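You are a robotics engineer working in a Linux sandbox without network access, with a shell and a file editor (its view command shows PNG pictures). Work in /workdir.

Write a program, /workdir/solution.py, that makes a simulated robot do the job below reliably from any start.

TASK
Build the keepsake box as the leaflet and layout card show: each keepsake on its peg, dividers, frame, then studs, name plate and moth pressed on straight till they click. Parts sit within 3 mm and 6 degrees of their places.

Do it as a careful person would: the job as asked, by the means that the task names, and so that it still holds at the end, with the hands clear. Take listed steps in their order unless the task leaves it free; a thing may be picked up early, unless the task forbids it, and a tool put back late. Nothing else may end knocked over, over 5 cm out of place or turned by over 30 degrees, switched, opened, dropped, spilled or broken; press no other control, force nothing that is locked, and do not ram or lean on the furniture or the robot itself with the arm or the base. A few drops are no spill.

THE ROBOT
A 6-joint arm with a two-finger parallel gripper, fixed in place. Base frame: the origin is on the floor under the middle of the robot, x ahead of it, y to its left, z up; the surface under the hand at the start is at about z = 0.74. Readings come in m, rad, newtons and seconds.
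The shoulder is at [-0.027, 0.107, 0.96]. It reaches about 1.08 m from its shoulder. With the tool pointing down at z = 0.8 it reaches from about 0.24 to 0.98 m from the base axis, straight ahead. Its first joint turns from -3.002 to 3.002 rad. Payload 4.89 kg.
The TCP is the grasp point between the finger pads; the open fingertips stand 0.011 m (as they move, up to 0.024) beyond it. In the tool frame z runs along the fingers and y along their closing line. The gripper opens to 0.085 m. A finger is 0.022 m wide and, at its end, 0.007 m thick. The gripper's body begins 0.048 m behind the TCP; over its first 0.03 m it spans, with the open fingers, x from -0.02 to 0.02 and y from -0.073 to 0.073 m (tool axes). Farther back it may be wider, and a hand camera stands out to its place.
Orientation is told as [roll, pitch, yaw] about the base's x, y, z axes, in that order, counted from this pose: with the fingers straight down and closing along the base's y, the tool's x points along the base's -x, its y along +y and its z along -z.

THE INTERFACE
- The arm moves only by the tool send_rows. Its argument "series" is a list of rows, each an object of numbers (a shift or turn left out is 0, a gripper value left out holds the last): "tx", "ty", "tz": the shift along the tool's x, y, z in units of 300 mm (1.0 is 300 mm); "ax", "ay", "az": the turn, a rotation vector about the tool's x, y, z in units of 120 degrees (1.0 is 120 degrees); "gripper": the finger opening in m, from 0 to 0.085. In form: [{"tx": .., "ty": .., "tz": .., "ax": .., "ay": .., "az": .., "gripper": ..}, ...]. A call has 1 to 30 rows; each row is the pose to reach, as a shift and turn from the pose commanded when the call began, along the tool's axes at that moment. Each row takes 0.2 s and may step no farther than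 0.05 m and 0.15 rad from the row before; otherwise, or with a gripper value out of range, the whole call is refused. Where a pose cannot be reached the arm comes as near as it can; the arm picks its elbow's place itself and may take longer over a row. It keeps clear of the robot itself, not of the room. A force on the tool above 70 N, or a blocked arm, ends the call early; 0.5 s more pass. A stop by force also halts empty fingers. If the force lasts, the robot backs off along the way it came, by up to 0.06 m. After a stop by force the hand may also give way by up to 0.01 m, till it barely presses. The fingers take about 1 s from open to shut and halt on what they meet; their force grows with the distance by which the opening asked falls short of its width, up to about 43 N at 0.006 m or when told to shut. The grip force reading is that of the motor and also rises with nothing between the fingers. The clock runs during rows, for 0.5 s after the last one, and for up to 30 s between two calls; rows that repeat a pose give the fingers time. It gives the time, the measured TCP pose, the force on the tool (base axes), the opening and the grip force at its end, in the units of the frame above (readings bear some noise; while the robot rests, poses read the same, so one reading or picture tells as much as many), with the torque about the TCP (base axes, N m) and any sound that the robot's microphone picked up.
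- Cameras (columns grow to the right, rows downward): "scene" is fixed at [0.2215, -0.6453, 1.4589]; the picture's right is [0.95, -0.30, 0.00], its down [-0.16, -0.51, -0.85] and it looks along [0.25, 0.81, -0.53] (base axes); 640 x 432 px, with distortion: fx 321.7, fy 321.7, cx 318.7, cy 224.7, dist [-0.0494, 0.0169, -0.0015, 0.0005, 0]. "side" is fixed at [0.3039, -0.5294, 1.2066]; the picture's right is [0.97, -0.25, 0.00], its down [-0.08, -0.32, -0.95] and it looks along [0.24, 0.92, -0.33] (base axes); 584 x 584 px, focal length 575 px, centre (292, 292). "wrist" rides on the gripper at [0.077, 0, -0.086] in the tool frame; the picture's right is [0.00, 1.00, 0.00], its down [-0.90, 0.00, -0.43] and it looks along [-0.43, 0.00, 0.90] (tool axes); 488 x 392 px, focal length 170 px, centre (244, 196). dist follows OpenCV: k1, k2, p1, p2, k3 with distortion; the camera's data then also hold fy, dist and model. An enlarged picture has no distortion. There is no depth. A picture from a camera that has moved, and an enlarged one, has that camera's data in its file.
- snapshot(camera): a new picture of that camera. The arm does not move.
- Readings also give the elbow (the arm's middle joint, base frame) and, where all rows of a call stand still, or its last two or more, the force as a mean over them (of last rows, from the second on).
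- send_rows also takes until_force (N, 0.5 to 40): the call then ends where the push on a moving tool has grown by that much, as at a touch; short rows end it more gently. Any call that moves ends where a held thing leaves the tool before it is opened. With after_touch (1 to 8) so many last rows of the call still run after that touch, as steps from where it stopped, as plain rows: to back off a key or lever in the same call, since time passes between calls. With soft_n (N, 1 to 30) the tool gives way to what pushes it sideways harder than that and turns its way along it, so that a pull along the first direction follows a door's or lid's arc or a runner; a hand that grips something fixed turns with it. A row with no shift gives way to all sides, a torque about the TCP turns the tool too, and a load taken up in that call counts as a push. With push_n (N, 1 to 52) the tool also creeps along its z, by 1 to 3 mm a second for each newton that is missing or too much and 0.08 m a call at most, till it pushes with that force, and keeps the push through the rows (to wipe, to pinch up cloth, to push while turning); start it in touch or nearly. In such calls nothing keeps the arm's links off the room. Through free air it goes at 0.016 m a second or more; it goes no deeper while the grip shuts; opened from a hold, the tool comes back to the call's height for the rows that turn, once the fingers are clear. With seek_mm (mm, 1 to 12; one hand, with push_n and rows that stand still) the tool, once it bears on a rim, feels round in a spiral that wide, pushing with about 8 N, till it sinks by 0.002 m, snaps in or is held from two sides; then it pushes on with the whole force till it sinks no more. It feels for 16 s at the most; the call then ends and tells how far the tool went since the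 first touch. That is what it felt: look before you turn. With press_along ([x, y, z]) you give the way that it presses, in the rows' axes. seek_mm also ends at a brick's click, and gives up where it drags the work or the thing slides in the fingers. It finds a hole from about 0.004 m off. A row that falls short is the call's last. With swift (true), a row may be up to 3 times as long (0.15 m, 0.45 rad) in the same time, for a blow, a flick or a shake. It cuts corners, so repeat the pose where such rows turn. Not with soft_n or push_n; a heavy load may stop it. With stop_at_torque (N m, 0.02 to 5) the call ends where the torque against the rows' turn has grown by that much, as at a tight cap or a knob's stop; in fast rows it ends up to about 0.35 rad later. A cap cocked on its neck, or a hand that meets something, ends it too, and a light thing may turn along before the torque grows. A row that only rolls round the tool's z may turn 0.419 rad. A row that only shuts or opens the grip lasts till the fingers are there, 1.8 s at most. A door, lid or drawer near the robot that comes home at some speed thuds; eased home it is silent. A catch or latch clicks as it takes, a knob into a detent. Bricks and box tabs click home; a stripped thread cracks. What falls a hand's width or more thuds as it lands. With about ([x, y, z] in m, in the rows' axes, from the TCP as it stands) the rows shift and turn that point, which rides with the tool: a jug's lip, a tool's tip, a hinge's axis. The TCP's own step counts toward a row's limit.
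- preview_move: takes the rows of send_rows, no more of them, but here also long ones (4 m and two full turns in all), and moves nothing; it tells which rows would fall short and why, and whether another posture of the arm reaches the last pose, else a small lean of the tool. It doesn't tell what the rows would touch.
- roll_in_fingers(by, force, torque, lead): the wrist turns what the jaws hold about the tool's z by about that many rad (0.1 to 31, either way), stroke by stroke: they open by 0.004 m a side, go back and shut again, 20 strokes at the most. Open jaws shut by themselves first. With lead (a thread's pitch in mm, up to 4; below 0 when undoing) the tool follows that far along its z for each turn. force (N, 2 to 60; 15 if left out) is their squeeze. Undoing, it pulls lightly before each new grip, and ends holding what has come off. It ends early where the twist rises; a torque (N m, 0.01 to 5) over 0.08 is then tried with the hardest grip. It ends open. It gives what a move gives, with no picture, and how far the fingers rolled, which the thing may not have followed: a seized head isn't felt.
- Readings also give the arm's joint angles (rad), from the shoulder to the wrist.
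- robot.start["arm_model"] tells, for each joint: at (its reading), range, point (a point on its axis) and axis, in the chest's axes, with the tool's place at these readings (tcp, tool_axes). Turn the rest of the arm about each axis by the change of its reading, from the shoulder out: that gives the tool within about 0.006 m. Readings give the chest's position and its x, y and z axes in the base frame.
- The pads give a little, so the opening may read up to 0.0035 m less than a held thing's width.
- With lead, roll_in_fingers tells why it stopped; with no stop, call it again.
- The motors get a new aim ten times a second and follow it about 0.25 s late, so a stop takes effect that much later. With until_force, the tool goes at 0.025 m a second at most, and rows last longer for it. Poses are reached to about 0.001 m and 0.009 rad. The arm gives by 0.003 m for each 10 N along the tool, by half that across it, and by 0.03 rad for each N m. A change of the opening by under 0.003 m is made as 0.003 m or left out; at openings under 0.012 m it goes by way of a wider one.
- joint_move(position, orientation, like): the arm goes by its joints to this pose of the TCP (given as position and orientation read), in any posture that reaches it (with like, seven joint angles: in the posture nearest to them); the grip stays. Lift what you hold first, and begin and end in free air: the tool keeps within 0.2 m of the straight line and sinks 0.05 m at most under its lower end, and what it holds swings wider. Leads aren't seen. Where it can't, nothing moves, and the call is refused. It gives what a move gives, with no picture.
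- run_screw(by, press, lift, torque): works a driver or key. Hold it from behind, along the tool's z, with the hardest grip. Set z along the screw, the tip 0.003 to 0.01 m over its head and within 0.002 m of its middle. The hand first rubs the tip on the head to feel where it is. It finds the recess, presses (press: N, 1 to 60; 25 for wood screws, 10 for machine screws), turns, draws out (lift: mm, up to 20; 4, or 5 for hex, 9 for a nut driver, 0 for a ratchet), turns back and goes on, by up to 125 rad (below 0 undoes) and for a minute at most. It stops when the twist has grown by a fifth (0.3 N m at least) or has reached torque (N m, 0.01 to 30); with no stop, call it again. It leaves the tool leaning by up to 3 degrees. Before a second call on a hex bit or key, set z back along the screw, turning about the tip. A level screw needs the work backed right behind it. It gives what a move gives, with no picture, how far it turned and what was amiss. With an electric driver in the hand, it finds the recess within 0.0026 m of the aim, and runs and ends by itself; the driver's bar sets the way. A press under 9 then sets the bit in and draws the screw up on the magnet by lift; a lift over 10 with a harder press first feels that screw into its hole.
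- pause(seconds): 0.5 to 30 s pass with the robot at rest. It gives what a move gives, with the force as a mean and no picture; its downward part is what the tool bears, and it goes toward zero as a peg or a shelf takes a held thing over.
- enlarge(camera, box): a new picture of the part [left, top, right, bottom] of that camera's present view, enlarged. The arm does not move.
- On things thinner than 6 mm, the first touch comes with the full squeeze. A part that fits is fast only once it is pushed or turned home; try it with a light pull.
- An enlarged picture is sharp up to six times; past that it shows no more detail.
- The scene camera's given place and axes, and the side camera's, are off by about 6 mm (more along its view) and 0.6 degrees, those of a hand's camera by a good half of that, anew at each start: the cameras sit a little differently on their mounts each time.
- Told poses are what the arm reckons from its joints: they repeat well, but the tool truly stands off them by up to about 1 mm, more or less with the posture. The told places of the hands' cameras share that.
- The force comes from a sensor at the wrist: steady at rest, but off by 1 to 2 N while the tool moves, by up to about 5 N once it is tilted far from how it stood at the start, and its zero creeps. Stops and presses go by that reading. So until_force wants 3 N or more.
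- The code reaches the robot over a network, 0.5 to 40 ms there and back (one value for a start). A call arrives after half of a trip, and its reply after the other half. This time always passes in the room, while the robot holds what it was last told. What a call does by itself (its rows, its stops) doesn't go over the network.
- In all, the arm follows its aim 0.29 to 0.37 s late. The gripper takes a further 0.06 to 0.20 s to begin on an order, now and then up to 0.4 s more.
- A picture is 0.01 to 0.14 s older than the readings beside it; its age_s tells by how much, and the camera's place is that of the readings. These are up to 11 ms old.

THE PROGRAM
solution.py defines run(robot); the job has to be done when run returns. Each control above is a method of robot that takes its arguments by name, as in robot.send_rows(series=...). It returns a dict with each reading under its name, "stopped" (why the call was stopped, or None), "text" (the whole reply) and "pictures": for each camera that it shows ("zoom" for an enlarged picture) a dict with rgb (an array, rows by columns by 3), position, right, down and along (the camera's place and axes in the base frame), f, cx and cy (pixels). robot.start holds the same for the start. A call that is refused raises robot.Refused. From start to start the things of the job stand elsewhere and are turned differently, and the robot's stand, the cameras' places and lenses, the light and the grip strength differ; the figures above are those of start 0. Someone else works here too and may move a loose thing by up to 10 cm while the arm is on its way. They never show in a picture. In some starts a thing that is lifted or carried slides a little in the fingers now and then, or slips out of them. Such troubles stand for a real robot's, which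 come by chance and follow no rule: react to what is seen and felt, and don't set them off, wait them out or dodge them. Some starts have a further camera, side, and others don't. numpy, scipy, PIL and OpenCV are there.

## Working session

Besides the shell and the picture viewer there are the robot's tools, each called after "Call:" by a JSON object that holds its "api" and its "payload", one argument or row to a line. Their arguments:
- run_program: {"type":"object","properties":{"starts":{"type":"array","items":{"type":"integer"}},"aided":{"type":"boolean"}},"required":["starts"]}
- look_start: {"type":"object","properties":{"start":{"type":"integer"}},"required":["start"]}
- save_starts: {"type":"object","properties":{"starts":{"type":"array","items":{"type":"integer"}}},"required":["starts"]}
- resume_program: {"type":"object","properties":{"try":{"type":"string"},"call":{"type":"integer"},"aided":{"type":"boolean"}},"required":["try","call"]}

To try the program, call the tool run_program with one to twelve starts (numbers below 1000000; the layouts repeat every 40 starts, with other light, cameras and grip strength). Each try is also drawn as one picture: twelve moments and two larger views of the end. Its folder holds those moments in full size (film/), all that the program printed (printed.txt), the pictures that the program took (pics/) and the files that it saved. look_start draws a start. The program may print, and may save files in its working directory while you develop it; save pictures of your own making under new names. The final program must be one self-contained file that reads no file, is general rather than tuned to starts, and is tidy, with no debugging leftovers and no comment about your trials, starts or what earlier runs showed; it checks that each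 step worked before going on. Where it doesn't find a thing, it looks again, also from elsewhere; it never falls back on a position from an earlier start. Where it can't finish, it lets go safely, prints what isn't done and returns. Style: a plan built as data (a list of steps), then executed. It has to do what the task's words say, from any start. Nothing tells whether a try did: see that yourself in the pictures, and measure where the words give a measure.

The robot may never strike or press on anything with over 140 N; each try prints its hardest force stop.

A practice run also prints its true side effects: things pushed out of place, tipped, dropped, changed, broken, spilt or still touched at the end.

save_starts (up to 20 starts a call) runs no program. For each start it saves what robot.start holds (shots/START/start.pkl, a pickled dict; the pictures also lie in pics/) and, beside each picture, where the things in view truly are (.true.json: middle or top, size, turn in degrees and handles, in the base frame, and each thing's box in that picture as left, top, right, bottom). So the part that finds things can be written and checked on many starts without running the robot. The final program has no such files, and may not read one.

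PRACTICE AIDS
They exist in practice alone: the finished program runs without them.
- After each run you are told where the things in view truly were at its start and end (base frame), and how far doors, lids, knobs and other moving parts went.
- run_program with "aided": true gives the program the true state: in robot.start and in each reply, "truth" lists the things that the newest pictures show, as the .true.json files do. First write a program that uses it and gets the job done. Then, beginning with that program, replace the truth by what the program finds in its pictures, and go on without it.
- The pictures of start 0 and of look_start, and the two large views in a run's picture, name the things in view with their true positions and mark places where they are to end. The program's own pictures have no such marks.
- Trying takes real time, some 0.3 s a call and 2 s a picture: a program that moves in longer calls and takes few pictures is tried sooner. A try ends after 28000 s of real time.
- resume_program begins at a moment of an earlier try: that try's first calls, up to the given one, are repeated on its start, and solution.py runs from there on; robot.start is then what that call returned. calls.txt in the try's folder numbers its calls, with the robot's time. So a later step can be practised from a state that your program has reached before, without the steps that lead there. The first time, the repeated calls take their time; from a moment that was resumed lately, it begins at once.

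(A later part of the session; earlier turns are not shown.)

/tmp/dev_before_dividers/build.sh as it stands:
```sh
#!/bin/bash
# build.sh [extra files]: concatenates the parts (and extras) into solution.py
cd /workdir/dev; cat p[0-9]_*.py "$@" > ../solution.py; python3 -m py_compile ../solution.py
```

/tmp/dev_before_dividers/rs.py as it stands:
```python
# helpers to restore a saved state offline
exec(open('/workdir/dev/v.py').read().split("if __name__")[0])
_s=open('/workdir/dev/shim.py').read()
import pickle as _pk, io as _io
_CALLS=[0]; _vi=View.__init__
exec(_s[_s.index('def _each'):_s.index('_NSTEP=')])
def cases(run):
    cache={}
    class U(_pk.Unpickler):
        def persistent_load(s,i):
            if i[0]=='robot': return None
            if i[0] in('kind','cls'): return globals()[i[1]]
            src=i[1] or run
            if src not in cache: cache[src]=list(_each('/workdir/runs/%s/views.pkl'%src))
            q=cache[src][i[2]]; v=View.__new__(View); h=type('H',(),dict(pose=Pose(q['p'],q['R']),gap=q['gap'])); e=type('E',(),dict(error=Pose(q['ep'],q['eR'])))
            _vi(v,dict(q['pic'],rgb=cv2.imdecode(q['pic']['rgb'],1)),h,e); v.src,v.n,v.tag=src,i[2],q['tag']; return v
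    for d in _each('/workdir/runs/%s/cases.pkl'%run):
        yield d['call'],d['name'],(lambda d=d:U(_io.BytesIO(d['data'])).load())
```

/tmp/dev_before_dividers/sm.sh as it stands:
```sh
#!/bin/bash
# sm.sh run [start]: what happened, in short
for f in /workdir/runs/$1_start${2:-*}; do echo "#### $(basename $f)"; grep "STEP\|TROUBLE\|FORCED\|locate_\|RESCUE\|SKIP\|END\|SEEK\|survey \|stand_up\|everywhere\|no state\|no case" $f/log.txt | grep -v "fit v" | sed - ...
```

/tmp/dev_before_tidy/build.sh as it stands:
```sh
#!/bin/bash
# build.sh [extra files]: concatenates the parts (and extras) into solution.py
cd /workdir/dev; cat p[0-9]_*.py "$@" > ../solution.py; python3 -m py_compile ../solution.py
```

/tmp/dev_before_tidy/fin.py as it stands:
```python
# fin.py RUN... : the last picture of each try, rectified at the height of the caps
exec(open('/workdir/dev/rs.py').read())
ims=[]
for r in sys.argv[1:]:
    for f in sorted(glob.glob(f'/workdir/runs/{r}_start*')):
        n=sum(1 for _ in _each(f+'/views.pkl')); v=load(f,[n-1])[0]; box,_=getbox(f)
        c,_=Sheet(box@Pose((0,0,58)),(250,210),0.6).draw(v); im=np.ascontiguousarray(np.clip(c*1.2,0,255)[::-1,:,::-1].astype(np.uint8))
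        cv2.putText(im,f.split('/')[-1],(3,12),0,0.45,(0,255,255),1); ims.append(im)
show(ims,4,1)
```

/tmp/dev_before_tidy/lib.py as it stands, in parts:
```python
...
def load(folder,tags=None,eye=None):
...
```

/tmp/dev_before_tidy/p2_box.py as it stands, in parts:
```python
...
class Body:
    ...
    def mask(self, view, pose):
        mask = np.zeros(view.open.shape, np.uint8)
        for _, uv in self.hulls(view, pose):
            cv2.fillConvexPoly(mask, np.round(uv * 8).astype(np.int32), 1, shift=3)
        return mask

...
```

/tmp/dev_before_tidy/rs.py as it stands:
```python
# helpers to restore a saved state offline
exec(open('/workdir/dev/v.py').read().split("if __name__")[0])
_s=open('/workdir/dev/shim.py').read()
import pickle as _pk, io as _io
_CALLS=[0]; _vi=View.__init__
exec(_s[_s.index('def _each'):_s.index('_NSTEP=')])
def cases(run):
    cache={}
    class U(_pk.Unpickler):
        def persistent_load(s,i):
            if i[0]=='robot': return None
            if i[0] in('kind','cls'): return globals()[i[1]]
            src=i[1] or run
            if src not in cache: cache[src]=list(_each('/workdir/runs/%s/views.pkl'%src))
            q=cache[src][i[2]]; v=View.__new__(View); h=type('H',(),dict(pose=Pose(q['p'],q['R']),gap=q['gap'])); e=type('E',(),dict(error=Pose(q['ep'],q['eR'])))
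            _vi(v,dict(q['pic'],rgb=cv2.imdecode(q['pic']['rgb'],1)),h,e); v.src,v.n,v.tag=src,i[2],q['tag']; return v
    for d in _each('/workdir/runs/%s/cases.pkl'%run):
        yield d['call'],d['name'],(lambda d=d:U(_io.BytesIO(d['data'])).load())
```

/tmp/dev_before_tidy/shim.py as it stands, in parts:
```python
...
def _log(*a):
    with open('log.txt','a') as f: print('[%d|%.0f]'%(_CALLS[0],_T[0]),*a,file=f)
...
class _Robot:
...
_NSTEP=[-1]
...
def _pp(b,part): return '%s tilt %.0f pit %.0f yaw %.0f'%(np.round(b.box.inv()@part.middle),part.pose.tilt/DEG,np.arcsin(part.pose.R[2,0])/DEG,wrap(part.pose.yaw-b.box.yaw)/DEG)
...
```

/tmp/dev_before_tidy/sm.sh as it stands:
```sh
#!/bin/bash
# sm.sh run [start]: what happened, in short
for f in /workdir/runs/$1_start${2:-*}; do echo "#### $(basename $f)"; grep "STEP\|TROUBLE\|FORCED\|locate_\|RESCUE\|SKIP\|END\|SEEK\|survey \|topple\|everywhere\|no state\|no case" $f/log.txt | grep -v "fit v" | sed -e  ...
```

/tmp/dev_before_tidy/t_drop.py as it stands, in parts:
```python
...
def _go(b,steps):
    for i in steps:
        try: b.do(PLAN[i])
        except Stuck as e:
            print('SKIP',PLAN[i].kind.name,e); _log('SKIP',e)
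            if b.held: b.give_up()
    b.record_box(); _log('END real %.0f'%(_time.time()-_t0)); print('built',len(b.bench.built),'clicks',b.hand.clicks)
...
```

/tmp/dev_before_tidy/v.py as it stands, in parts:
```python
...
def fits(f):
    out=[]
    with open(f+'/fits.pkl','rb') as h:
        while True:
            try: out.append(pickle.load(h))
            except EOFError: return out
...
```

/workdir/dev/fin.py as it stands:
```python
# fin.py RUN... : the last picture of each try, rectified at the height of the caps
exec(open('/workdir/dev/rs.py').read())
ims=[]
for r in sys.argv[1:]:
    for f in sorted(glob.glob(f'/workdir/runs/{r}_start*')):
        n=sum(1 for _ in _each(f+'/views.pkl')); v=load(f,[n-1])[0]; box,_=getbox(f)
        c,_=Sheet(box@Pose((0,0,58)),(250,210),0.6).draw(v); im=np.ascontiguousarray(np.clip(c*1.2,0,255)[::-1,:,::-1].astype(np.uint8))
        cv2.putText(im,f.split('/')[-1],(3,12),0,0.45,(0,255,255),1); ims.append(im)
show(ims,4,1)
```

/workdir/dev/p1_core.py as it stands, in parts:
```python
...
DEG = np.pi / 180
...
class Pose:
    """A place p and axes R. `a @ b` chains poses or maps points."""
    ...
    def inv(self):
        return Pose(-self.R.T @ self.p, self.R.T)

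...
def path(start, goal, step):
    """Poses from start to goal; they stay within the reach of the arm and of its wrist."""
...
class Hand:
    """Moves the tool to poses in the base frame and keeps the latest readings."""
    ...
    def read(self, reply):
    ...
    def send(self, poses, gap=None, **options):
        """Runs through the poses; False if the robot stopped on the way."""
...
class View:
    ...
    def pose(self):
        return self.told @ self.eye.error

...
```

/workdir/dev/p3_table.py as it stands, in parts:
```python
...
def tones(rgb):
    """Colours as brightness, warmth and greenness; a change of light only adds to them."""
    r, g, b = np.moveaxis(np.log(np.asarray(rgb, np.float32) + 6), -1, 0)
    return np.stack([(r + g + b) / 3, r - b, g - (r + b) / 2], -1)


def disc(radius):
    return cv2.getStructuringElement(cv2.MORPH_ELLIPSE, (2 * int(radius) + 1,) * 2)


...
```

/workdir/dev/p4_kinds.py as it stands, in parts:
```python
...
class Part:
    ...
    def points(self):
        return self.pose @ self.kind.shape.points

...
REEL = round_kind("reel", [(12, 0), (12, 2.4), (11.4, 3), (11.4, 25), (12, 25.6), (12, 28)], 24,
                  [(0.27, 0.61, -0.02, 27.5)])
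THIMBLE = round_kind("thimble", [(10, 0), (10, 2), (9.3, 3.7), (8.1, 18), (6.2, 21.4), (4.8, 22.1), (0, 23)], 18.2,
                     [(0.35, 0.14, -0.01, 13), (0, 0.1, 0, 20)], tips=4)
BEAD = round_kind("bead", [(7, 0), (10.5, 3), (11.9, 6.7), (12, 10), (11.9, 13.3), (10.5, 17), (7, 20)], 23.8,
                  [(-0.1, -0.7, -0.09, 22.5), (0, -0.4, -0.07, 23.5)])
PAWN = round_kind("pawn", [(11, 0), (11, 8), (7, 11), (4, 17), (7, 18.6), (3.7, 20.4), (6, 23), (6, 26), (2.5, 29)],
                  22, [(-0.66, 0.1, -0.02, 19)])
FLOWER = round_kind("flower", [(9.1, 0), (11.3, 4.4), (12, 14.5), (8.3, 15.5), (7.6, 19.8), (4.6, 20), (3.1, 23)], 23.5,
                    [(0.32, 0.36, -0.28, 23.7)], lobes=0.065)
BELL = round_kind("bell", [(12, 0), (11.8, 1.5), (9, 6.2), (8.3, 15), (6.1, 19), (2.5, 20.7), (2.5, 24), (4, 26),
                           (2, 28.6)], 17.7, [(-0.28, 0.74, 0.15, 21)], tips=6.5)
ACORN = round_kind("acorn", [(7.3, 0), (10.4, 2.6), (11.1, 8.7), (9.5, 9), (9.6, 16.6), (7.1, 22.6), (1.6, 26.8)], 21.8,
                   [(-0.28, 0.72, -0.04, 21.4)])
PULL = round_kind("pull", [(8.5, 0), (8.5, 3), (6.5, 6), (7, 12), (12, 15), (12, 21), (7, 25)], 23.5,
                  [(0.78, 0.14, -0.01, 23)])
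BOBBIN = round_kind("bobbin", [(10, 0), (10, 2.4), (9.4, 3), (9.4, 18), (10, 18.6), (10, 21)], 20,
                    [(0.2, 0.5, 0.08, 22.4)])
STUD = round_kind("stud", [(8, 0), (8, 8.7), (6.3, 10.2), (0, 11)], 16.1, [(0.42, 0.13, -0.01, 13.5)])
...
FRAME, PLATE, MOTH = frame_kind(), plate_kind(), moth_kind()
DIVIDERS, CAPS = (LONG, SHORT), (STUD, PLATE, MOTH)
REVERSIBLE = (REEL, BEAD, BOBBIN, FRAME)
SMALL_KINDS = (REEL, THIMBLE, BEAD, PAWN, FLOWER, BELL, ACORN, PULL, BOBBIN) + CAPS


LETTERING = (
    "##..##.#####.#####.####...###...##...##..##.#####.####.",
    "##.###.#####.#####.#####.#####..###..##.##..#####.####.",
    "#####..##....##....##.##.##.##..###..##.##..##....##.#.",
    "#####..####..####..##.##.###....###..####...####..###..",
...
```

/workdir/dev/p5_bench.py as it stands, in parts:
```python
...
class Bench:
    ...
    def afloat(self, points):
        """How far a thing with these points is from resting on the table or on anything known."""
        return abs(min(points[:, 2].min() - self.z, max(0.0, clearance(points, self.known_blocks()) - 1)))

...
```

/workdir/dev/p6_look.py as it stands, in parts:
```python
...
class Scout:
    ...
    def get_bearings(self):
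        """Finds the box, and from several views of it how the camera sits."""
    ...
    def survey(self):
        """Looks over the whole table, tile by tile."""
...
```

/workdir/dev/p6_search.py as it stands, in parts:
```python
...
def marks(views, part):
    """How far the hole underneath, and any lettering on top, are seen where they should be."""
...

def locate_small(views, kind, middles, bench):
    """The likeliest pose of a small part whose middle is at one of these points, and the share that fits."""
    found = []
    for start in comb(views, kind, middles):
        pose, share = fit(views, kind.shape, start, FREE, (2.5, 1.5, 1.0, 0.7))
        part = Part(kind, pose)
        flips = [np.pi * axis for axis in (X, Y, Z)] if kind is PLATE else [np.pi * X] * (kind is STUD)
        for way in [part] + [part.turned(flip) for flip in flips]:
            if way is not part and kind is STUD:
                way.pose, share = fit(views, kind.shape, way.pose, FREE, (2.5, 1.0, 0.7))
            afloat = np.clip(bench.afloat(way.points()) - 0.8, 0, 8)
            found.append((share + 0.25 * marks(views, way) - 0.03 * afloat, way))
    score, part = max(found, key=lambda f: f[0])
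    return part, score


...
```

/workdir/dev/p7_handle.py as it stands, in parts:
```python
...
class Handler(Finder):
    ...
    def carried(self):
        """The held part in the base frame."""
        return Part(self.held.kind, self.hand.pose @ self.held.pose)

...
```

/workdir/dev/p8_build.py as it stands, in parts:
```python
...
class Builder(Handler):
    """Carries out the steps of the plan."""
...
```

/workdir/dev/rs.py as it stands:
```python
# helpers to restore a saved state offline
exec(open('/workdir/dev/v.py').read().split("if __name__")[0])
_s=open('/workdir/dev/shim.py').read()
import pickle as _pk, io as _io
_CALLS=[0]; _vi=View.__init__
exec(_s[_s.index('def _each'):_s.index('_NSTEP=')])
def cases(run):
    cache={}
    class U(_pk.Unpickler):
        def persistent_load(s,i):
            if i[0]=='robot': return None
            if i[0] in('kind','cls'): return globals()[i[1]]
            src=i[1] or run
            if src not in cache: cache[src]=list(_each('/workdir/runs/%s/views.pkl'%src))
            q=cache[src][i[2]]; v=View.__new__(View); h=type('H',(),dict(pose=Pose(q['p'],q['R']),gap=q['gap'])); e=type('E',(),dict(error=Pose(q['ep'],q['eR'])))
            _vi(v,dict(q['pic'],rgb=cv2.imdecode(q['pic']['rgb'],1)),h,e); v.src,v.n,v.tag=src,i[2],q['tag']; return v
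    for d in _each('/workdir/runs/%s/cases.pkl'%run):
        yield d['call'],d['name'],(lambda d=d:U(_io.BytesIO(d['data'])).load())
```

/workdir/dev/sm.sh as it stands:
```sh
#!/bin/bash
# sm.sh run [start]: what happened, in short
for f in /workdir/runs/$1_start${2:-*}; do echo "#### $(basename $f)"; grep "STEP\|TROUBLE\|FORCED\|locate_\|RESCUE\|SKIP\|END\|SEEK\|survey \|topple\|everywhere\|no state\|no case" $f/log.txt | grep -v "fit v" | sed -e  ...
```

```bash
cd /workdir; python3 dev/fin.py 036; for s in 83 86 87 89 90 91 92 98; do bash dev/sm.sh 036 $s | grep -v "STEP\|survey\|END" | head -12; done; for f in runs/036_start*; do grep -c "snap" $f/log.txt; done | tr '\n' ' '
```

```text
#### 036_start83
[93] !! TROUBLE in pick it is no longer where it was seen
[113] locate_small v51-54 [260. -55. 11.] tilt 3 pit -1 yaw 45 score 0.4 cpu 2
[122] locate_small v55-58 [ 161. -127. 13.] tilt 16 pit 3 yaw 164 score 0.3 cpu 2
[300] SEEK
[540] SEEK
[613] SEEK
[650] SEEK
[714] SEEK
#### 036_start86
[232] SEEK
[369] !! TROUBLE in pick a move was stopped: the part slipped out
[378] locate_big v139-142 [262. 66. 21.] tilt 0 pit -0 yaw 0 score 0.6 cpu 3
[616] !! TROUBLE in travel a move was stopped: the part slipped out
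[631] locate_small v208-211 [-228. 23. 6.] tilt 174 pit -0 yaw 57 score 0.8 cpu 6
[634] grip 21.2 w 63.4 lean 40 play 12 RESCUE then 60 -> tilt 74
[666] locate_small v219-222 [-196. 34. 10.] tilt 90 pit -0 yaw 74 score 0.9 cpu 6
[669] grip 3.9 w 63.4 lean 30 play 12 RESCUE then 55 -> tilt 5
[700] locate_small v230-233 [-195. 33. 5.] tilt 0 pit -0 yaw 75 score 1.0 cpu 6
#### 036_start87
[69] !! TROUBLE in travel a move was stopped: the part slipped out
[88] locate_small v40-43 [151. 24. 12.] tilt 90 pit 2 yaw -90 score 0.8 cpu 3
[91] grip 5.3 w 22.8 lean 30 play 13 RESCUE then 55 -> tilt 5
[120] locate_small v50-53 [166. -63. 14.] tilt 180 pit 0 yaw 64 score 0.9 cpu 6
[197] locate_small v80-83 [239. -15. 11.] tilt 1 pit -0 yaw 85 score 0.6 cpu 3
[295] SEEK
#### 036_start89
[610] SEEK
[654] locate_small v211-214 [-434. -16. 6.] tilt 0 pit -0 yaw -75 score 0.7 cpu 11
#### 036_start90
[90] locate_small v40-43 [213. 9. 14.] tilt 180 pit -0 yaw 45 score 0.9 cpu 3
[490] !! TROUBLE in travel a move was stopped: the part slipped out
[509] locate_small v178-181 [-320. 104. 6.] tilt 2 pit 1 yaw 46 score 0.8 cpu 2
#### 036_start91
[127] locate_small v56-59 [309. 9. 11.] tilt 0 pit -0 yaw 86 score 0.7 cpu 2
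[198] SEEK
[223] SEEK
[507] SEEK
#### 036_start92
[139] SEEK
[190] SEEK
[560] locate_small v188-191 [-363. 104. 5.] tilt 3 pit 1 yaw 106 score 0.7 cpu 2
[617] SEEK
[667] locate_small v219-222 [-267. 153. 5.] tilt 1 pit -0 yaw 0 score 1.0 cpu 6
[690] SEEK
#### 036_start98
[57] !! TROUBLE in pick it is no longer where it was seen
[72] locate_small v36-39 [ 183. -169. 14.] tilt 180 pit 0 yaw 45 score 0.9 cpu 2
[427] !! TROUBLE in travel a move was stopped: the part slipped out
[437] locate_big v159-162 [265. 137. 20.] tilt 1 pit 0 yaw 0 score 0.7 cpu 3
[559] locate_small v193-196 [-266. 80. 5.] tilt 3 pit 2 yaw 44 score 0.6 cpu 2
6 6 6 6 6 6 6 6 
```

View /workdir/pics/m.png

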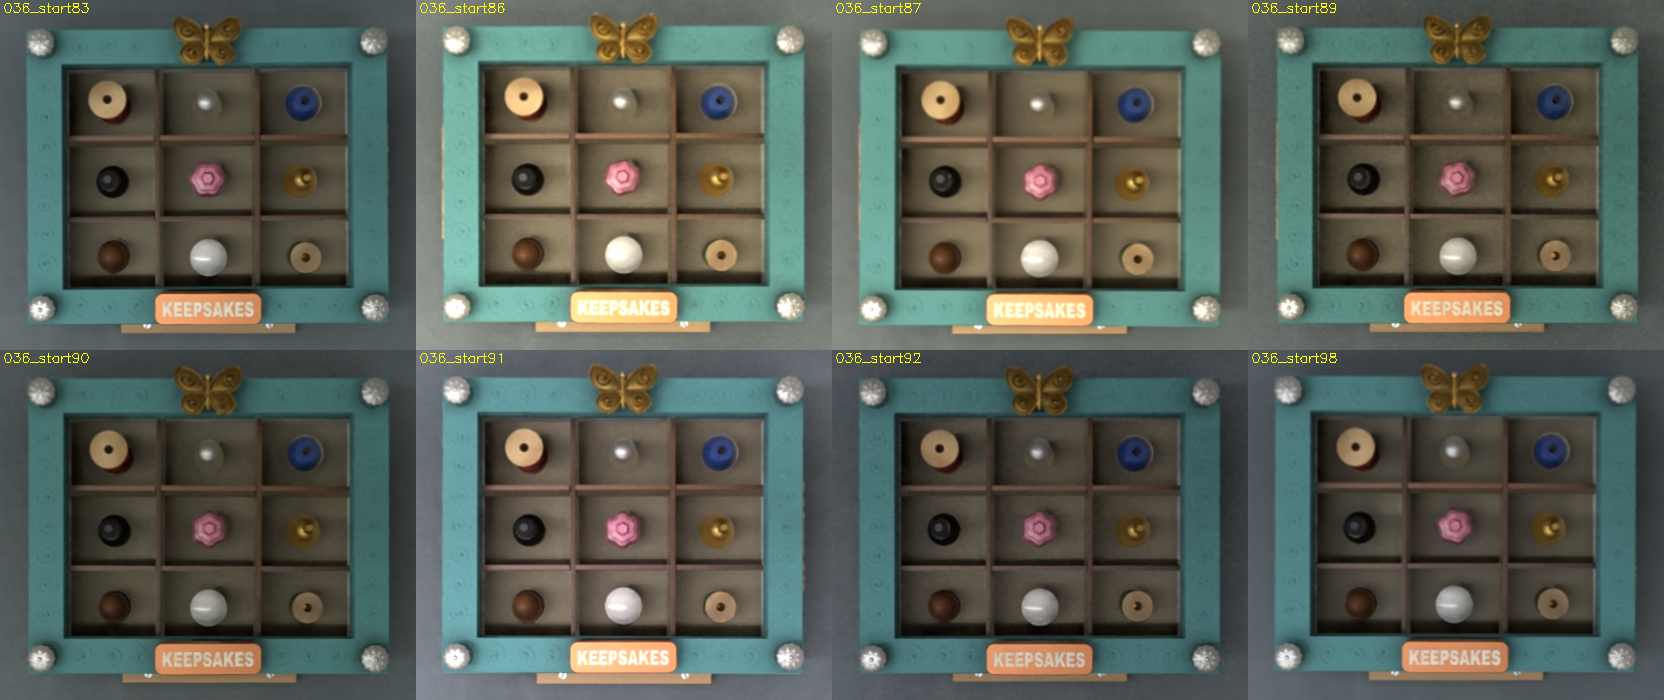

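```bash
cd /workdir && cat > /tmp/e10.py <<'E'
exec(open('/workdir/dev/rs.py').read())
import collections
T=collections.defaultdict(list)
for f in sorted(glob.glob('/workdir/runs/0[23]*_start*')):
    if not os.path.exists(f+'/fits.pkl') or not os.path.exists(f+'/box2.pkl') or int(f.split('/')[-1][:3])<25: continue
    F=[q for q in fits(f) if q['who']=='locate_small']
    if not F: continue
    b=pickle.load(open(f+'/box2.pkl','rb')); V={v.n:v for v in load(f,[q['v'] for q in F])}
    G=collections.defaultdict(list)
    for q in F: G[(q['shape'],tuple(q['p']))].append(q)
    for (name,_),qs in G.items():
        k=globals()[name]; pose=Pose(qs[0]['p'],qs[0]['R']); t=[]
        for q in qs:
            v=V[q['v']]; m=(cv2.erode(k.shape.mask(v,pose),disc(2))*v.open)>0
            if m.any(): t.append(tones(v.smooth[m]).mean(0))
        t=np.median(t,0)-b['tone']; inbox=(np.abs(Pose(b['p'],b['R']).inv()@pose.p)[:2]<(95,75)).all()
        T[name].append((min(np.linalg.norm(t[1:]-np.array(l)[1:3]) for l in k.looks),'%.2f,%.2f(t%d s%.2f%s)'%(t[1],t[2],pose.tilt/DEG,qs[0]['share'],' B'*int(inbox))))
for n,l in T.items():
    l.sort(); print(n,globals()[n].looks[0][1:3],len(l),'| median d %.2f |'%l[len(l)//2][0],' '.join(s for d,s in l[:1]+l[-5:]))
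E
time python3 /tmp/e10.py
```

```text
REEL (0.61, -0.02) 16 | median d 0.23 | 0.71,-0.05(t179 s0.85) 0.84,-0.16(t179 s0.94) 0.97,0.19(t89 s0.15) 0.97,-0.29(t89 s0.89) 0.95,-0.31(t89 s1.04 B) 0.13,-0.01(t6 s0.17)
FLOWER (0.36, -0.28) 21 | median d 0.10 | 0.41,-0.32(t0 s0.77) 0.47,-0.27(t130 s0.71) 0.47,-0.27(t130 s0.74) 0.47,-0.27(t131 s0.76) 0.47,-0.27(t132 s0.67) 0.47,-0.27(t131 s0.70)
ACORN (0.72, -0.04) 12 | median d 0.11 | 0.82,-0.02(t0 s0.85 B) 0.83,-0.04(t100 s1.04 B) 0.83,-0.04(t1 s0.82) 0.83,-0.04(t97 s0.97) 0.85,-0.03(t0 s0.82) 0.87,-0.03(t1 s0.72)
PULL (0.14, -0.01) 7 | median d 0.01 | 0.14,-0.01(t0 s0.88) 0.15,-0.01(t0 s0.90) 0.15,-0.01(t77 s0.97) 0.16,-0.01(t78 s0.79) 0.16,-0.01(t0 s0.91) 0.18,-0.01(t140 s1.07 B)
BOBBIN (0.5, 0.08) 6 | median d 0.11 | 0.51,0.18(t179 s0.91) 0.48,0.18(t179 s0.91) 0.51,0.19(t178 s0.70) 0.50,0.19(t179 s0.91) 0.37,0.28(t90 s1.03 B) 0.36,0.29(t89 s0.95)
THIMBLE (0.14, -0.01) 14 | median d 0.01 | 0.14,-0.00(t0 s0.78) 0.13,-0.00(t96 s0.88) 0.13,-0.00(t0 s0.71) 0.20,0.00(t0 s0.86) 0.24,0.01(t97 s0.93 B) -0.69,-0.11(t16 s0.39)
BEAD (-0.7, -0.09) 4 | median d 0.03 | -0.70,-0.11(t178 s0.82) -0.70,-0.11(t178 s0.82) -0.67,-0.10(t178 s0.79) -0.73,-0.11(t179 s0.91) -0.40,-0.11(t112 s0.85 B)
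BELL (0.74, 0.15) 5 | median d 0.17 | 0.89,0.19(t0 s0.76) 0.89,0.19(t0 s0.76) 0.89,0.18(t0 s0.73) 0.90,0.18(t103 s0.98) 0.91,0.19(t0 s0.85) 0.93,0.20(t0 s0.81)
STUD (0.13, -0.01) 84 | median d 0.27 | 0.13,-0.00(t3 s0.71) 0.60,-0.04(t88 s0.34) 0.61,0.02(t113 s0.39) 0.61,-0.02(t44 s0.44) 0.62,-0.00(t67 s0.38) 0.66,0.04(t74 s0.36)
PLATE (0.59, -0.03) 11 | median d 0.14 | 0.71,-0.03(t0 s1.07) 0.74,-0.03(t0 s0.92) 0.75,-0.02(t2 s0.93) 0.85,-0.04(t89 s0.95) 0.88,-0.04(t175 s0.72) 0.89,-0.04(t174 s0.84)
MOTH (0.86, 0.16) 10 | median d 0.27 | 1.01,0.20(t179 s0.71) 1.12,0.22(t0 s0.39) 1.13,0.22(t0 s0.52) 1.13,0.22(t1 s0.54) 1.15,0.23(t0 s0.70) 1.15,0.23(t0 s0.46)
PAWN (0.1, -0.02) 2 | median d 0.12 | 0.11,-0.02(t0 s0.81) 0.11,-0.02(t0 s0.81) 0.22,-0.01(t0 s0.85 B)
real	0m8.823s
user	0m6.298s
sys	0m2.160s
```

```bash
cd /workdir && cat > /tmp/e11.py <<'E'
exec(open('/workdir/dev/rs.py').read())
done=set()
for f in sorted(glob.glob('/workdir/runs/03[456]_start*'))[::-1]:
    if not os.path.exists(f+'/cases.pkl'): continue
    for c,n,l in cases(f.split('/')[-1]):
        if n!='locate_small': continue
        views,kind,where,bench=l()
        if kind in done or kind in (PLATE,MOTH): continue
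        p,s=locate_small(views,kind,where,bench)
        if s<0.45 or abs(p.pose.R[2,2])<0.95: continue
        done.add(kind)
        print(kind.name,'%.2f:'%s,*['%s %.2f'%(k.name,q) for k in SMALL_KINDS[:10] if k is not kind for q in [locate_small(views,k,where,bench)[1]] if q>0.38],flush=True)
E
time python3 /tmp/e11.py
```

```text
reel 0.96: bead 0.44 pawn 0.61 flower 0.39 bell 0.83 pull 0.47
stud 0.66:
thimble 0.78: acorn 0.40
flower 0.71: thimble 0.41 bead 0.53 bell 0.40 acorn 0.45 pull 0.42
pawn 0.85: thimble 0.42 flower 0.43 bell 0.44 acorn 0.52 pull 0.40 bobbin 0.44 stud 0.39
bell 0.73: stud 0.47
acorn 0.73: thimble 0.50 pawn 0.38 bobbin 0.38 stud 0.42
bead 0.79: thimble 0.43 flower 0.48 acorn 0.40 pull 0.51
bobbin 0.91: thimble 0.81 bead 0.45 flower 0.49 acorn 0.56
pull 0.93: thimble 0.38 bead 0.49 flower 0.41 acorn 0.50 bobbin 0.40
real	4m12.916s
user	4m11.136s
sys	0m3.504s
```

```bash
cd /workdir && python3 - <<'E'
def sub(p,a,b):
    p='/workdir/dev/'+p; s=open(p).read(); assert s.count(a)==1,(p,a,s.count(a)); open(p,'w').write(s.replace(a,b))
sub('p4_kinds.py','''SMALL_KINDS = (REEL, THIMBLE, BEAD, PAWN, FLOWER, BELL, ACORN, PULL, BOBBIN) + CAPS

''','''SMALL_KINDS = (REEL, THIMBLE, BEAD, PAWN, FLOWER, BELL, ACORN, PULL, BOBBIN) + CAPS

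# Warmth and greenness against the table, from close by and from any side.
HUES = {REEL: (0.84, -0.18), THIMBLE: (0.16, 0), BEAD: (-0.58, -0.11), PAWN: (0.16, -0.02), FLOWER: (0.44, -0.29),
        BELL: (0.9, 0.19), ACORN: (0.83, -0.03), PULL: (0.16, -0.01), BOBBIN: (0.44, 0.23), STUD: (0.14, 0),
        PLATE: (0.8, -0.03), MOTH: (1.06, 0.21)}
''')
sub('p6_search.py','''def locate_small(views, kind, middles, bench):
''','''def off_colour(views, part, table_tone):
    """By how much the hue within a small part's outline is farther from its own than light can explain."""
    patches = [view.smooth[cv2.erode(part.kind.shape.mask(view, part.pose), disc(2)) * view.open > 0] for view in views]
    hues = [tones(patch[::5]).mean(0)[1:] - table_tone[1:] for patch in patches if len(patch)]
    if not hues:
        return 1.0
    return max(0.0, np.linalg.norm((np.median(hues, axis=0) - HUES[part.kind]) / (0.25, 0.16)) - 1.15)


def locate_small(views, kind, middles, bench):
''')
sub('p6_search.py','''            afloat = np.clip(bench.afloat(way.points()) - 0.8, 0, 8)
            found.append((share + 0.25 * marks(views, way) - 0.03 * afloat, way))
''','''            doubt = 0.03 * np.clip(bench.afloat(way.points()) - 0.8, 0, 8) + off_colour(views, way, bench.table_tone)
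            found.append((share + 0.25 * marks(views, way) - doubt, way))
''')
E
cat > /tmp/e12.py <<'E'
exec(open('/workdir/dev/rs.py').read())
import collections
n=0; worst=collections.defaultdict(float)
for f in sorted(glob.glob('/workdir/runs/0[23]*_start*')):
    if not os.path.exists(f+'/fits.pkl') or not os.path.exists(f+'/box2.pkl') or int(f.split('/')[-1][:3])<25: continue
    F=[q for q in fits(f) if q['who']=='locate_small']
    if not F: continue
    b=pickle.load(open(f+'/box2.pkl','rb')); V={v.n:v for v in load(f,[q['v'] for q in F])}
    G=collections.defaultdict(list)
    for q in F: G[(q['shape'],tuple(q['p']))].append(q)
    for (name,_),qs in G.items():
        part=Part(globals()[name],Pose(qs[0]['p'],qs[0]['R'])); o=off_colour([V[q['v']] for q in qs],part,b['tone']); n+=1
        if o>0 and qs[0]['share']>0.45: print(f.split('/')[-1],qs[0]['v'],name,'%.2f off %.2f'%(qs[0]['share'],o),(Pose(b['p'],b['R']).inv()@part.middle).round())
print(n)
E
python3 /tmp/e12.py | tail -20
```

```text
192
```

```bash
cd /workdir; cat dev/t_drop.py dev/t_3.py; for f in runs/03[456]_start*; do awk '/== STEP/{k=$5} /held gap/{split($1,a,/[|\]]/); t=a[2]} /TROUBLE/&&/slipped/{split($1,a,/[|\]]/); printf "%s:%s:%d ",k,$5,($5=="pick"?0:a[2]-t)}' $f/log.txt; done
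```

```text
# ======== practice of the recovery: lets parts fall on purpose
def _dropper(step,rng,p_box,tilts):
    place=step.place; done=[0]
    def w(self,seat):
        if done[0]: return place(self,seat)
        done[0]=1; h=self.hand; box=self.bench.box; kind=self.held.kind
        for _ in range(200):
            if rng.random()<p_box: pt=box@(rng.uniform(-75,75),rng.uniform(-55,55),0) if kind in SMALL_KINDS else seat.p+rng.normal(size=3)*15
            else: t=rng.uniform(0.0,0.7); pt=h.pose.p*(1-t)+seat.p*t
            if kind in CAPS and (np.abs(box.inv()@pt)[:2]<(150,130)).all(): continue
            a=rng.choice(tilts)*DEG
            R=(turn(rng.normal()*0.3*Z)@h.aim.R@turn(a*X*rng.choice([-1,1]))) if kind not in SMALL_KINDS or rng.random()<0.3 else h.aim.R@turn(-a*Y*np.sign(1))
            if kind in SMALL_KINDS and (R@CAMERA.p)[2]<50: R=h.aim.R@turn(a*Y)
            tool=Pose(pt-R@self.held.middle,R)
            pts=np.vstack([hand_points(round(h.gap+20))[::5]]+[b.skin(6) for b in self.held.blocks()])
            tool=tool+(12-self.bench.headroom(tool@pts))*Z
            if self.bench.room(tool,h.gap+20,self.bench.blocks())>=6: break
        self.travel(tool); _log('  FORCED DROP at',_pp(self.bench,self.carried()))
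        h.grip(min(85,h.gap+20)); h.grip(0); h.holding=False
        raise Trouble('forced drop')
    step.place=w
def _go(b,steps):
    for i in steps:
        try: b.do(PLAN[i])
        except Stuck as e:
            print('SKIP',PLAN[i].kind.name,e); _log('SKIP',e)
            if b.held: b.give_up()
    b.record_box(); _log('END real %.0f'%(_time.time()-_t0)); print('built',len(b.bench.built),'clicks',b.hand.clicks)
def _resume(robot,run_,call):
    r=_Robot(robot); b,d=_restore(run_,call,r); aim=b.hand.aim; b.hand.read(robot.start); _NSTEP[0]=d['step']
    if d['why']=='free_hand':
        rb=Builder.record_box; first=[1]; astray=b.astray
        def rec(s):
            if not first[0]: return rb(s)
            first[0]=0
        Builder.record_box=rec
        fd=Builder.find; once=[1]
        def find(s,k):
            if once[0]: once[0]=0; s.astray=astray; raise Trouble('resumed')
            return fd(s,k)
        Builder.find=find
    return b,d['step']
def _dropper2(step,rng):
    place=step.place; done=[0]
    def w(self,seat):
        if done[0]: return place(self,seat)
        done[0]=1; h=self.hand; held=self.held; phase=rng.choice(['rack','way','way','way','rest','rest'])
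        rest=(seat@Pose((0,9,RIM-FLOOR))+18*Z)@held.pose.inv()
        pts=np.vstack([hand_points(round(h.gap+20))[::5]]+[b.skin(6) for b in held.blocks()])
        if phase=='rest': tool=rest
        else:
            line=path(h.aim,rest,12); tool=line[int(len(line)*rng.uniform(0.1,1))] if phase=='way' else line[0]
            tool=tool.at_height(rest.p[2]+(20 if phase=='way' else -20)); tool=tool+max(0,12-self.bench.headroom(tool@pts))*Z
        tool=Pose(tool.p,tool.R@turn(rng.normal()*3*DEG*X))
        self.travel(tool); _log('  FORCED DROP',phase,'at',_pp(self.bench,self.carried()))
        h.grip(min(85,h.gap+30)); h.move(h.aim+25*Z); h.grip(0); h.holding=False
        raise Trouble('forced drop')
    step.place=w
def run(robot):
    b=Builder(_Robot(robot)); b.get_bearings(); b.survey()
    rng=np.random.default_rng(int(abs(b.bench.box.p[0])*10))
    for i in (9,10,11,12): _dropper2(PLAN[i],rng)
    try:
        for i in range(13): b.do(PLAN[i])
    except Stuck as e: print('STUCK',e); _log('SKIP',e); b.give_up()
    b.record_box(); _log('END real %.0f'%(_time.time()-_t0)); print('built',len(b.bench.built))
bell:pick:0 long:pick:0 long:pick:0 short:pick:0 name:travel:1 frame:travel:1 stud:travel:4 bell:pick:0 pawn:lower:10 frame:travel:1 name:travel:3 short:travel:1 short:travel:3 short:travel:3 short:pick:0 name:travel:4 reel:travel:3 stud:travel:4 short:travel:2 
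```

```bash
cd /workdir && cat > dev/t_4.py <<'E'
# ======== practice of the recovery: lets parts fall on the move, at random moments after the lift
def run(robot):
    b=Builder(_Robot(robot)); b.get_bearings(); b.survey()
    rng=np.random.default_rng(int(abs(b.bench.box.p[0])*1000)); left=[None]; count={}
    close_on=Builder.close_on; send=Hand.send
    def _close(s,part,grip):
        left[0]=None; close_on(s,part,grip); n=count.get(_NSTEP[0],0)
        if rng.random()<(0.55,0.2,0)[min(n,2)]: left[0]=int(rng.uniform(1,42))
    def _send(h,poses,gap=None,**o):
        if left[0] is None or not h.holding or gap is not None or o: return send(h,poses,gap,**o)
        if left[0]>=len(poses): left[0]-=len(poses); return send(h,poses,gap,**o)
        k=left[0]; left[0]=None; count[_NSTEP[0]]=count.get(_NSTEP[0],0)+1
        if k>0 and not send(h,poses[:k]): return False
        _log('  FORCED DROP at',_pp(b.bench,b.carried())); h.holding=False
        rest=(poses[k:]+poses[-1:]*3)[:4]; send(h,rest,min(85,max(13,h.gap+12))); send(h,[h.aim+20*Z]); send(h,[h.aim],0)
        h.holding=False; h.stopped='the part slipped out (forced)'; return False
    Builder.close_on=_close; Hand.send=_send
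    import builtins; pr=builtins.print
    globals()['print']=lambda *a,**k: pr(*a,**k) if 'file' in k or 'forced' not in str(a) else None
    _go(b,range(20)); print('drops',sum(count.values()))
E
bash dev/build.sh shim.py t_drop.py t_4.py
```

```text
(no output)
```

Call:
{"api": "run_program", "payload": {
  "starts": [120,124,128,133,136,139]
}}

```text
start 120: the program ran to its end; ended at 3311 s after 1974 calls; force stops 0; side effects: none; picture: runs/037_start120/film.png
truly, at the start (base frame, m): long divider middle [0.805, 0.364, 0.76], turned -45.0 degrees; short divider middle [0.781, 0.339, 0.76], turned -45.0 degrees; long divider middle [0.855, 0.414, 0.76], turned -45.0 degrees; short divider middle [0.83, 0.389, 0.76], turned -45.0 degrees; red thread reel middle [0.786, 0.106, 0.754], turned -2.0 degrees; silver thimble middle [0.763, 0.279, 0.752], turned -10.0 degrees; blue melon bead middle [0.617, 0.189, 0.75], turned 100.0 degrees; chess pawn middle [0.56, 0.285, 0.755], turned -172.0 degrees; clay flower middle [0.702, 0.268, 0.751], turned -169.0 degrees; brass bell middle [0.656, 0.347, 0.754], turned -34.0 degrees; wooden acorn middle [0.697, 0.595, 0.754], turned -41.0 degrees; china drawer pull middle [0.796, 0.171, 0.752], turned -158.0 degrees; green thread bobbin middle [0.694, 0.126, 0.75], turned -178.0 degrees; face frame middle [0.27, 0.699, 0.746], turned 54.0 degrees; corner stud middle [0.366, 0.842, 0.745], turned 40.0 degrees; corner stud middle [0.636, 0.637, 0.745], turned -133.0 degrees
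truly, at the end (base frame, m): long divider middle [0.566, 0.496, 0.761], turned 135.0 degrees; short divider middle [0.525, 0.5, 0.761], turned 45.0 degrees; long divider middle [0.53, 0.46, 0.761], turned 135.0 degrees; short divider middle [0.571, 0.456, 0.761], turned 45.0 degrees; red thread reel middle [0.539, 0.56, 0.76], turned -60.0 degrees; silver thimble middle [0.584, 0.515, 0.757], turned -88.0 degrees; blue melon bead middle [0.63, 0.469, 0.756], turned 150.0 degrees; chess pawn middle [0.503, 0.523, 0.76], turned -145.0 degrees; clay flower middle [0.548, 0.478, 0.757], turned -60.0 degrees; brass bell middle [0.594, 0.433, 0.76], turned -71.0 degrees; wooden acorn middle [0.467, 0.488, 0.759], turned -57.0 degrees; china drawer pull middle [0.512, 0.443, 0.758], turned -127.0 degrees; green thread bobbin middle [0.558, 0.397, 0.756], turned -174.0 degrees; face frame middle [0.549, 0.478, 0.784], turned -45.0 degrees; corner stud middle [0.534, 0.606, 0.796], turned -164.0 degrees; corner stud middle [0.562, 0.351, 0.796], turned 72.0 degrees
bobbin: a move was stopped: the part slipped out
stud: what the fingers closed on is 0 mm wide
stud: what the fingers closed on is 0 mm wide
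stud: what the fingers closed on is 0 mm wide
stud: a move was stopped: the part slipped out
moth: a move was stopped: the part slipped out
built 20 clicks 6
drops 18

start 124: the program ran to its end; ended at 2951 s after 1736 calls; force stops 0; side effects: sb bead broken; picture: runs/037_start124/film.png
truly, at the start (base frame, m): long divider middle [0.841, 0.4, 0.76], turned -45.0 degrees; short divider middle [0.816, 0.375, 0.76], turned -45.0 degrees; long divider middle [0.89, 0.449, 0.76], turned -45.0 degrees; short divider middle [0.865, 0.425, 0.76], turned -45.0 degrees; red thread reel middle [0.969, 0.45, 0.754], turned -36.0 degrees; silver thimble middle [0.797, 0.204, 0.752], turned 55.0 degrees; blue melon bead middle [0.564, 0.297, 0.75], turned -34.0 degrees; chess pawn middle [0.535, 0.326, 0.755], turned -44.0 degrees; clay flower middle [0.877, 0.263, 0.751], turned 92.0 degrees; brass bell middle [1.005, 0.417, 0.754], turned 51.0 degrees; wooden acorn middle [0.676, 0.34, 0.754], turned -79.0 degrees; china drawer pull middle [0.718, 0.259, 0.752], turned 158.0 degrees; green thread bobbin middle [0.744, 0.333, 0.75], turned 117.0 degrees; face frame middle [0.385, 0.642, 0.746], turned 51.0 degrees; corner stud middle [0.469, 0.824, 0.745], turned 81.0 degrees; corner stud middle [0.447, 0.462, 0.745], turned 3.0 degrees
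truly, at the end (base frame, m): long divider middle [0.601, 0.532, 0.761], turned -45.0 degrees; short divider middle [0.56, 0.537, 0.761], turned 45.0 degrees; long divider middle [0.565, 0.496, 0.761], turned -45.0 degrees; short divider middle [0.606, 0.492, 0.761], turned 45.0 degrees; red thread reel middle [0.574, 0.595, 0.76], turned 93.0 degrees; silver thimble middle [0.619, 0.55, 0.757], turned 84.0 degrees; blue melon bead middle [8.059, 3.681, -60.01], turned -8.0 degrees; chess pawn middle [0.538, 0.559, 0.76], turned -23.0 degrees; clay flower middle [0.583, 0.514, 0.757], turned 150.0 degrees; brass bell middle [0.629, 0.469, 0.76], turned -6.0 degrees; wooden acorn middle [0.502, 0.524, 0.759], turned -47.0 degrees; china drawer pull middle [0.547, 0.478, 0.758], turned 167.0 degrees; green thread bobbin middle [0.592, 0.433, 0.756], turned 126.0 degrees; face frame middle [0.584, 0.514, 0.784], turned -45.0 degrees; corner stud middle [0.71, 0.5, 0.796], turned 68.0 degrees; corner stud middle [0.597, 0.387, 0.796], turned -87.0 degrees
SKIP bead it was not found
flower: it is no longer where it was seen
flower: it slid in the fingers
long divider: it does not span the box
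long divider: a move was stopped: the part slipped out
stud: a move was stopped: the part slipped out
built 19 clicks 6
drops 13

start 128: the program ran to its end; ended at 4171 s after 2646 calls; force stops 0; side effects: none; picture: runs/037_start128/film.png
truly, at the start (base frame, m): long divider middle [0.4, -0.629, 0.76], turned -135.0 degrees; short divider middle [0.375, -0.604, 0.76], turned -135.0 degrees; long divider middle [0.449, -0.678, 0.76], turned -135.0 degrees; short divider middle [0.424, -0.653, 0.76], turned -135.0 degrees; red thread reel middle [0.47, -0.772, 0.754], turned 92.0 degrees; silver thimble middle [0.358, -0.432, 0.752], turned -127.0 degrees; blue melon bead middle [0.276, -0.571, 0.75], turned -44.0 degrees; chess pawn middle [0.306, -0.442, 0.755], turned -63.0 degrees; clay flower middle [0.308, -0.753, 0.751], turned -140.0 degrees; brass bell middle [0.334, -0.549, 0.754], turned -108.0 degrees; wooden acorn middle [0.292, -0.38, 0.754], turned -1.0 degrees; china drawer pull middle [0.226, -0.488, 0.752], turned -145.0 degrees; green thread bobbin middle [0.256, -0.52, 0.75], turned -42.0 degrees; face frame middle [0.683, -0.117, 0.746], turned -36.0 degrees; corner stud middle [0.551, -0.204, 0.745], turned 86.0 degrees; corner stud middle [0.583, -0.242, 0.745], turned 140.0 degrees
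truly, at the end (base frame, m): long divider middle [0.531, -0.389, 0.761], turned -135.0 degrees; short divider middle [0.536, -0.349, 0.761], turned -45.0 degrees; long divider middle [0.496, -0.353, 0.761], turned -135.0 degrees; short divider middle [0.491, -0.394, 0.761], turned -45.0 degrees; red thread reel middle [0.595, -0.362, 0.76], turned 135.0 degrees; silver thimble middle [0.549, -0.408, 0.757], turned -97.0 degrees; blue melon bead middle [0.504, -0.452, 0.756], turned -6.0 degrees; chess pawn middle [0.559, -0.326, 0.76], turned -30.0 degrees; clay flower middle [0.513, -0.371, 0.757], turned 165.0 degrees; brass bell middle [0.468, -0.416, 0.76], turned -140.0 degrees; wooden acorn middle [0.523, -0.29, 0.759], turned 38.0 degrees; china drawer pull middle [0.477, -0.334, 0.758], turned -126.0 degrees; green thread bobbin middle [0.432, -0.38, 0.756], turned -18.0 degrees; face frame middle [0.513, -0.37, 0.784], turned -135.0 degrees; corner stud middle [0.528, -0.244, 0.796], turned 120.0 degrees; corner stud middle [0.499, -0.498, 0.796], turned 177.0 degrees
short divider: it does not go into its grooves
short divider: it does not go into its grooves
short divider: it does not go into its grooves
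short divider: it does not go into its grooves
short divider: it does not go into its grooves
short divider: it does not go into its grooves
short divider: it does not go into its grooves
short divider: it does not go into its grooves
short divider: it does not go into its grooves
short divider: it does not go into its grooves
short divider: it does not go into its grooves
short divider: it does not go into its grooves
SKIP short divider it does not go into its grooves
built 19 clicks 6
drops 15

start 133: the program ran to its end; ended at 1953 s after 1181 calls; force stops 0; side effects: none; picture: runs/037_start133/film.png
truly, at the start (base frame, m): long divider middle [0.841, 0.258, 0.76], turned -45.0 degrees; short divider middle [0.816, 0.234, 0.76], turned -45.0 degrees; long divider middle [0.89, 0.308, 0.76], turned -45.0 degrees; short divider middle [0.865, 0.283, 0.76], turned -45.0 degrees; red thread reel middle [0.669, 0.486, 0.754], turned 21.0 degrees; silver thimble middle [0.649, 0.101, 0.752], turned 137.0 degrees; blue melon bead middle [0.84, 0.13, 0.75], turned -139.0 degrees; chess pawn middle [0.626, 0.141, 0.755], turned 116.0 degrees; clay flower middle [0.761, -0.013, 0.751], turned -16.0 degrees; brass bell middle [0.714, 0.453, 0.754], turned 164.0 degrees; wooden acorn middle [0.46, 0.264, 0.754], turned -101.0 degrees; china drawer pull middle [0.396, 0.368, 0.752], turned -12.0 degrees; green thread bobbin middle [0.909, 0.349, 0.75], turned 153.0 degrees; face frame middle [0.402, 0.558, 0.746], turned -44.0 degrees; corner stud middle [0.215, 0.65, 0.745], turned -174.0 degrees; corner stud middle [0.586, 0.729, 0.745], turned -49.0 degrees
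truly, at the end (base frame, m): long divider middle [0.601, 0.39, 0.761], turned -45.0 degrees; short divider middle [0.56, 0.394, 0.761], turned 46.0 degrees; long divider middle [0.565, 0.353, 0.761], turned -45.0 degrees; short divider middle [0.606, 0.349, 0.761], turned 45.0 degrees; red thread reel middle [0.573, 0.453, 0.76], turned 51.0 degrees; silver thimble middle [0.618, 0.408, 0.757], turned 82.0 degrees; blue melon bead middle [0.664, 0.364, 0.756], turned -98.0 degrees; chess pawn middle [0.537, 0.417, 0.76], turned 163.0 degrees; clay flower middle [0.583, 0.372, 0.757], turned 60.0 degrees; brass bell middle [0.629, 0.327, 0.76], turned 130.0 degrees; wooden acorn middle [0.502, 0.381, 0.759], turned -139.0 degrees; china drawer pull middle [0.547, 0.336, 0.758], turned -12.0 degrees; green thread bobbin middle [0.593, 0.29, 0.756], turned 143.0 degrees; face frame middle [0.583, 0.372, 0.784], turned 136.0 degrees; corner stud middle [0.598, 0.245, 0.796], turned 55.0 degrees; corner stud middle [0.456, 0.385, 0.796], turned -79.0 degrees
thimble: what the fingers closed on is 18 mm wide
long divider: it is not between the fingers
SKIP stud there is no room to grip it
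stud: a move was stopped: the part slipped out
stud: a move was stopped: the part slipped out
built 19 clicks 5
drops 7

start 136: the program ran to its end; ended at 2230 s after 1342 calls; force stops 0; side effects: none; picture: runs/037_start136/film.png
truly, at the start (base frame, m): long divider middle [0.911, 0.258, 0.76], turned -45.0 degrees; short divider middle [0.887, 0.233, 0.76], turned -45.0 degrees; long divider middle [0.961, 0.308, 0.76], turned -45.0 degrees; short divider middle [0.936, 0.283, 0.76], turned -45.0 degrees; red thread reel middle [0.69, 0.163, 0.754], turned -92.0 degrees; silver thimble middle [0.853, 0.421, 0.752], turned -137.0 degrees; blue melon bead middle [0.768, 0.074, 0.75], turned 136.0 degrees; chess pawn middle [0.849, 0.084, 0.755], turned 129.0 degrees; clay flower middle [0.865, 0.15, 0.751], turned 161.0 degrees; brass bell middle [0.6, 0.206, 0.754], turned 171.0 degrees; wooden acorn middle [0.706, 0.102, 0.754], turned -75.0 degrees; china drawer pull middle [0.813, 0.396, 0.752], turned 150.0 degrees; green thread bobbin middle [0.967, 0.14, 0.75], turned 85.0 degrees; face frame middle [0.448, 0.53, 0.746], turned -151.0 degrees; corner stud middle [0.491, 0.765, 0.745], turned -110.0 degrees; corner stud middle [0.632, 0.572, 0.745], turned 149.0 degrees
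truly, at the end (base frame, m): long divider middle [0.672, 0.388, 0.761], turned -45.0 degrees; short divider middle [0.632, 0.393, 0.761], turned 45.0 degrees; long divider middle [0.636, 0.352, 0.761], turned 135.0 degrees; short divider middle [0.676, 0.348, 0.761], turned 45.0 degrees; red thread reel middle [0.645, 0.452, 0.76], turned -31.0 degrees; silver thimble middle [0.69, 0.406, 0.757], turned -72.0 degrees; blue melon bead middle [0.735, 0.361, 0.756], turned -171.0 degrees; chess pawn middle [0.609, 0.416, 0.76], turned 179.0 degrees; clay flower middle [0.654, 0.371, 0.757], turned -180.0 degrees; brass bell middle [0.699, 0.326, 0.76], turned 148.0 degrees; wooden acorn middle [0.572, 0.38, 0.759], turned 147.0 degrees; china drawer pull middle [0.618, 0.335, 0.758], turned -55.0 degrees; green thread bobbin middle [0.663, 0.289, 0.756], turned -75.0 degrees; face frame middle [0.653, 0.37, 0.784], turned 135.0 degrees; corner stud middle [0.527, 0.384, 0.796], turned -18.0 degrees; corner stud middle [0.639, 0.498, 0.796], turned 173.0 degrees
built 20 clicks 6
drops 14

start 139: the program ran to its end; ended at 2119 s after 1291 calls; force stops 0; side effects: none; picture: runs/037_start139/film.png
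truly, at the start (base frame, m): long divider middle [0.77, 0.4, 0.76], turned -45.0 degrees; short divider middle [0.745, 0.375, 0.76], turned -45.0 degrees; long divider middle [0.82, 0.449, 0.76], turned -45.0 degrees; short divider middle [0.795, 0.424, 0.76], turned -45.0 degrees; red thread reel middle [0.701, 0.24, 0.754], turned -114.0 degrees; silver thimble middle [0.882, 0.305, 0.752], turned -6.0 degrees; blue melon bead middle [0.934, 0.337, 0.75], turned 95.0 degrees; chess pawn middle [0.68, 0.589, 0.755], turned -124.0 degrees; clay flower middle [0.687, 0.3, 0.751], turned -109.0 degrees; brass bell middle [0.74, 0.207, 0.754], turned -108.0 degrees; wooden acorn middle [0.504, 0.334, 0.754], turned 28.0 degrees; china drawer pull middle [0.617, 0.656, 0.752], turned 151.0 degrees; green thread bobbin middle [0.611, 0.339, 0.75], turned -179.0 degrees; face frame middle [0.245, 0.713, 0.746], turned 135.0 degrees; corner stud middle [0.403, 0.916, 0.745], turned -135.0 degrees; corner stud middle [0.465, 0.36, 0.745], turned 94.0 degrees
truly, at the end (base frame, m): long divider middle [0.53, 0.53, 0.761], turned 135.0 degrees; short divider middle [0.49, 0.535, 0.761], turned 45.0 degrees; long divider middle [0.494, 0.494, 0.761], turned -45.0 degrees; short divider middle [0.534, 0.489, 0.761], turned 45.0 degrees; red thread reel middle [0.503, 0.594, 0.76], turned -73.0 degrees; silver thimble middle [0.548, 0.548, 0.757], turned 30.0 degrees; blue melon bead middle [0.594, 0.503, 0.756], turned 168.0 degrees; chess pawn middle [0.467, 0.557, 0.76], turned -96.0 degrees; clay flower middle [0.512, 0.511, 0.757], turned -90.0 degrees; brass bell middle [0.558, 0.467, 0.76], turned -127.0 degrees; wooden acorn middle [0.431, 0.521, 0.759], turned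 51.0 degrees; china drawer pull middle [0.477, 0.476, 0.758], turned -178.0 degrees; green thread bobbin middle [0.521, 0.43, 0.756], turned -165.0 degrees; face frame middle [0.512, 0.512, 0.784], turned -45.0 degrees; corner stud middle [0.498, 0.639, 0.796], turned -126.0 degrees; corner stud middle [0.527, 0.385, 0.796], turned 6.0 degrees
thimble: it is no longer where it was seen
long divider: a move was stopped: the arm fell short
long divider: a move was stopped: the arm fell short
short divider: a move was stopped: the arm fell short
built 20 clicks 6
drops 9
```

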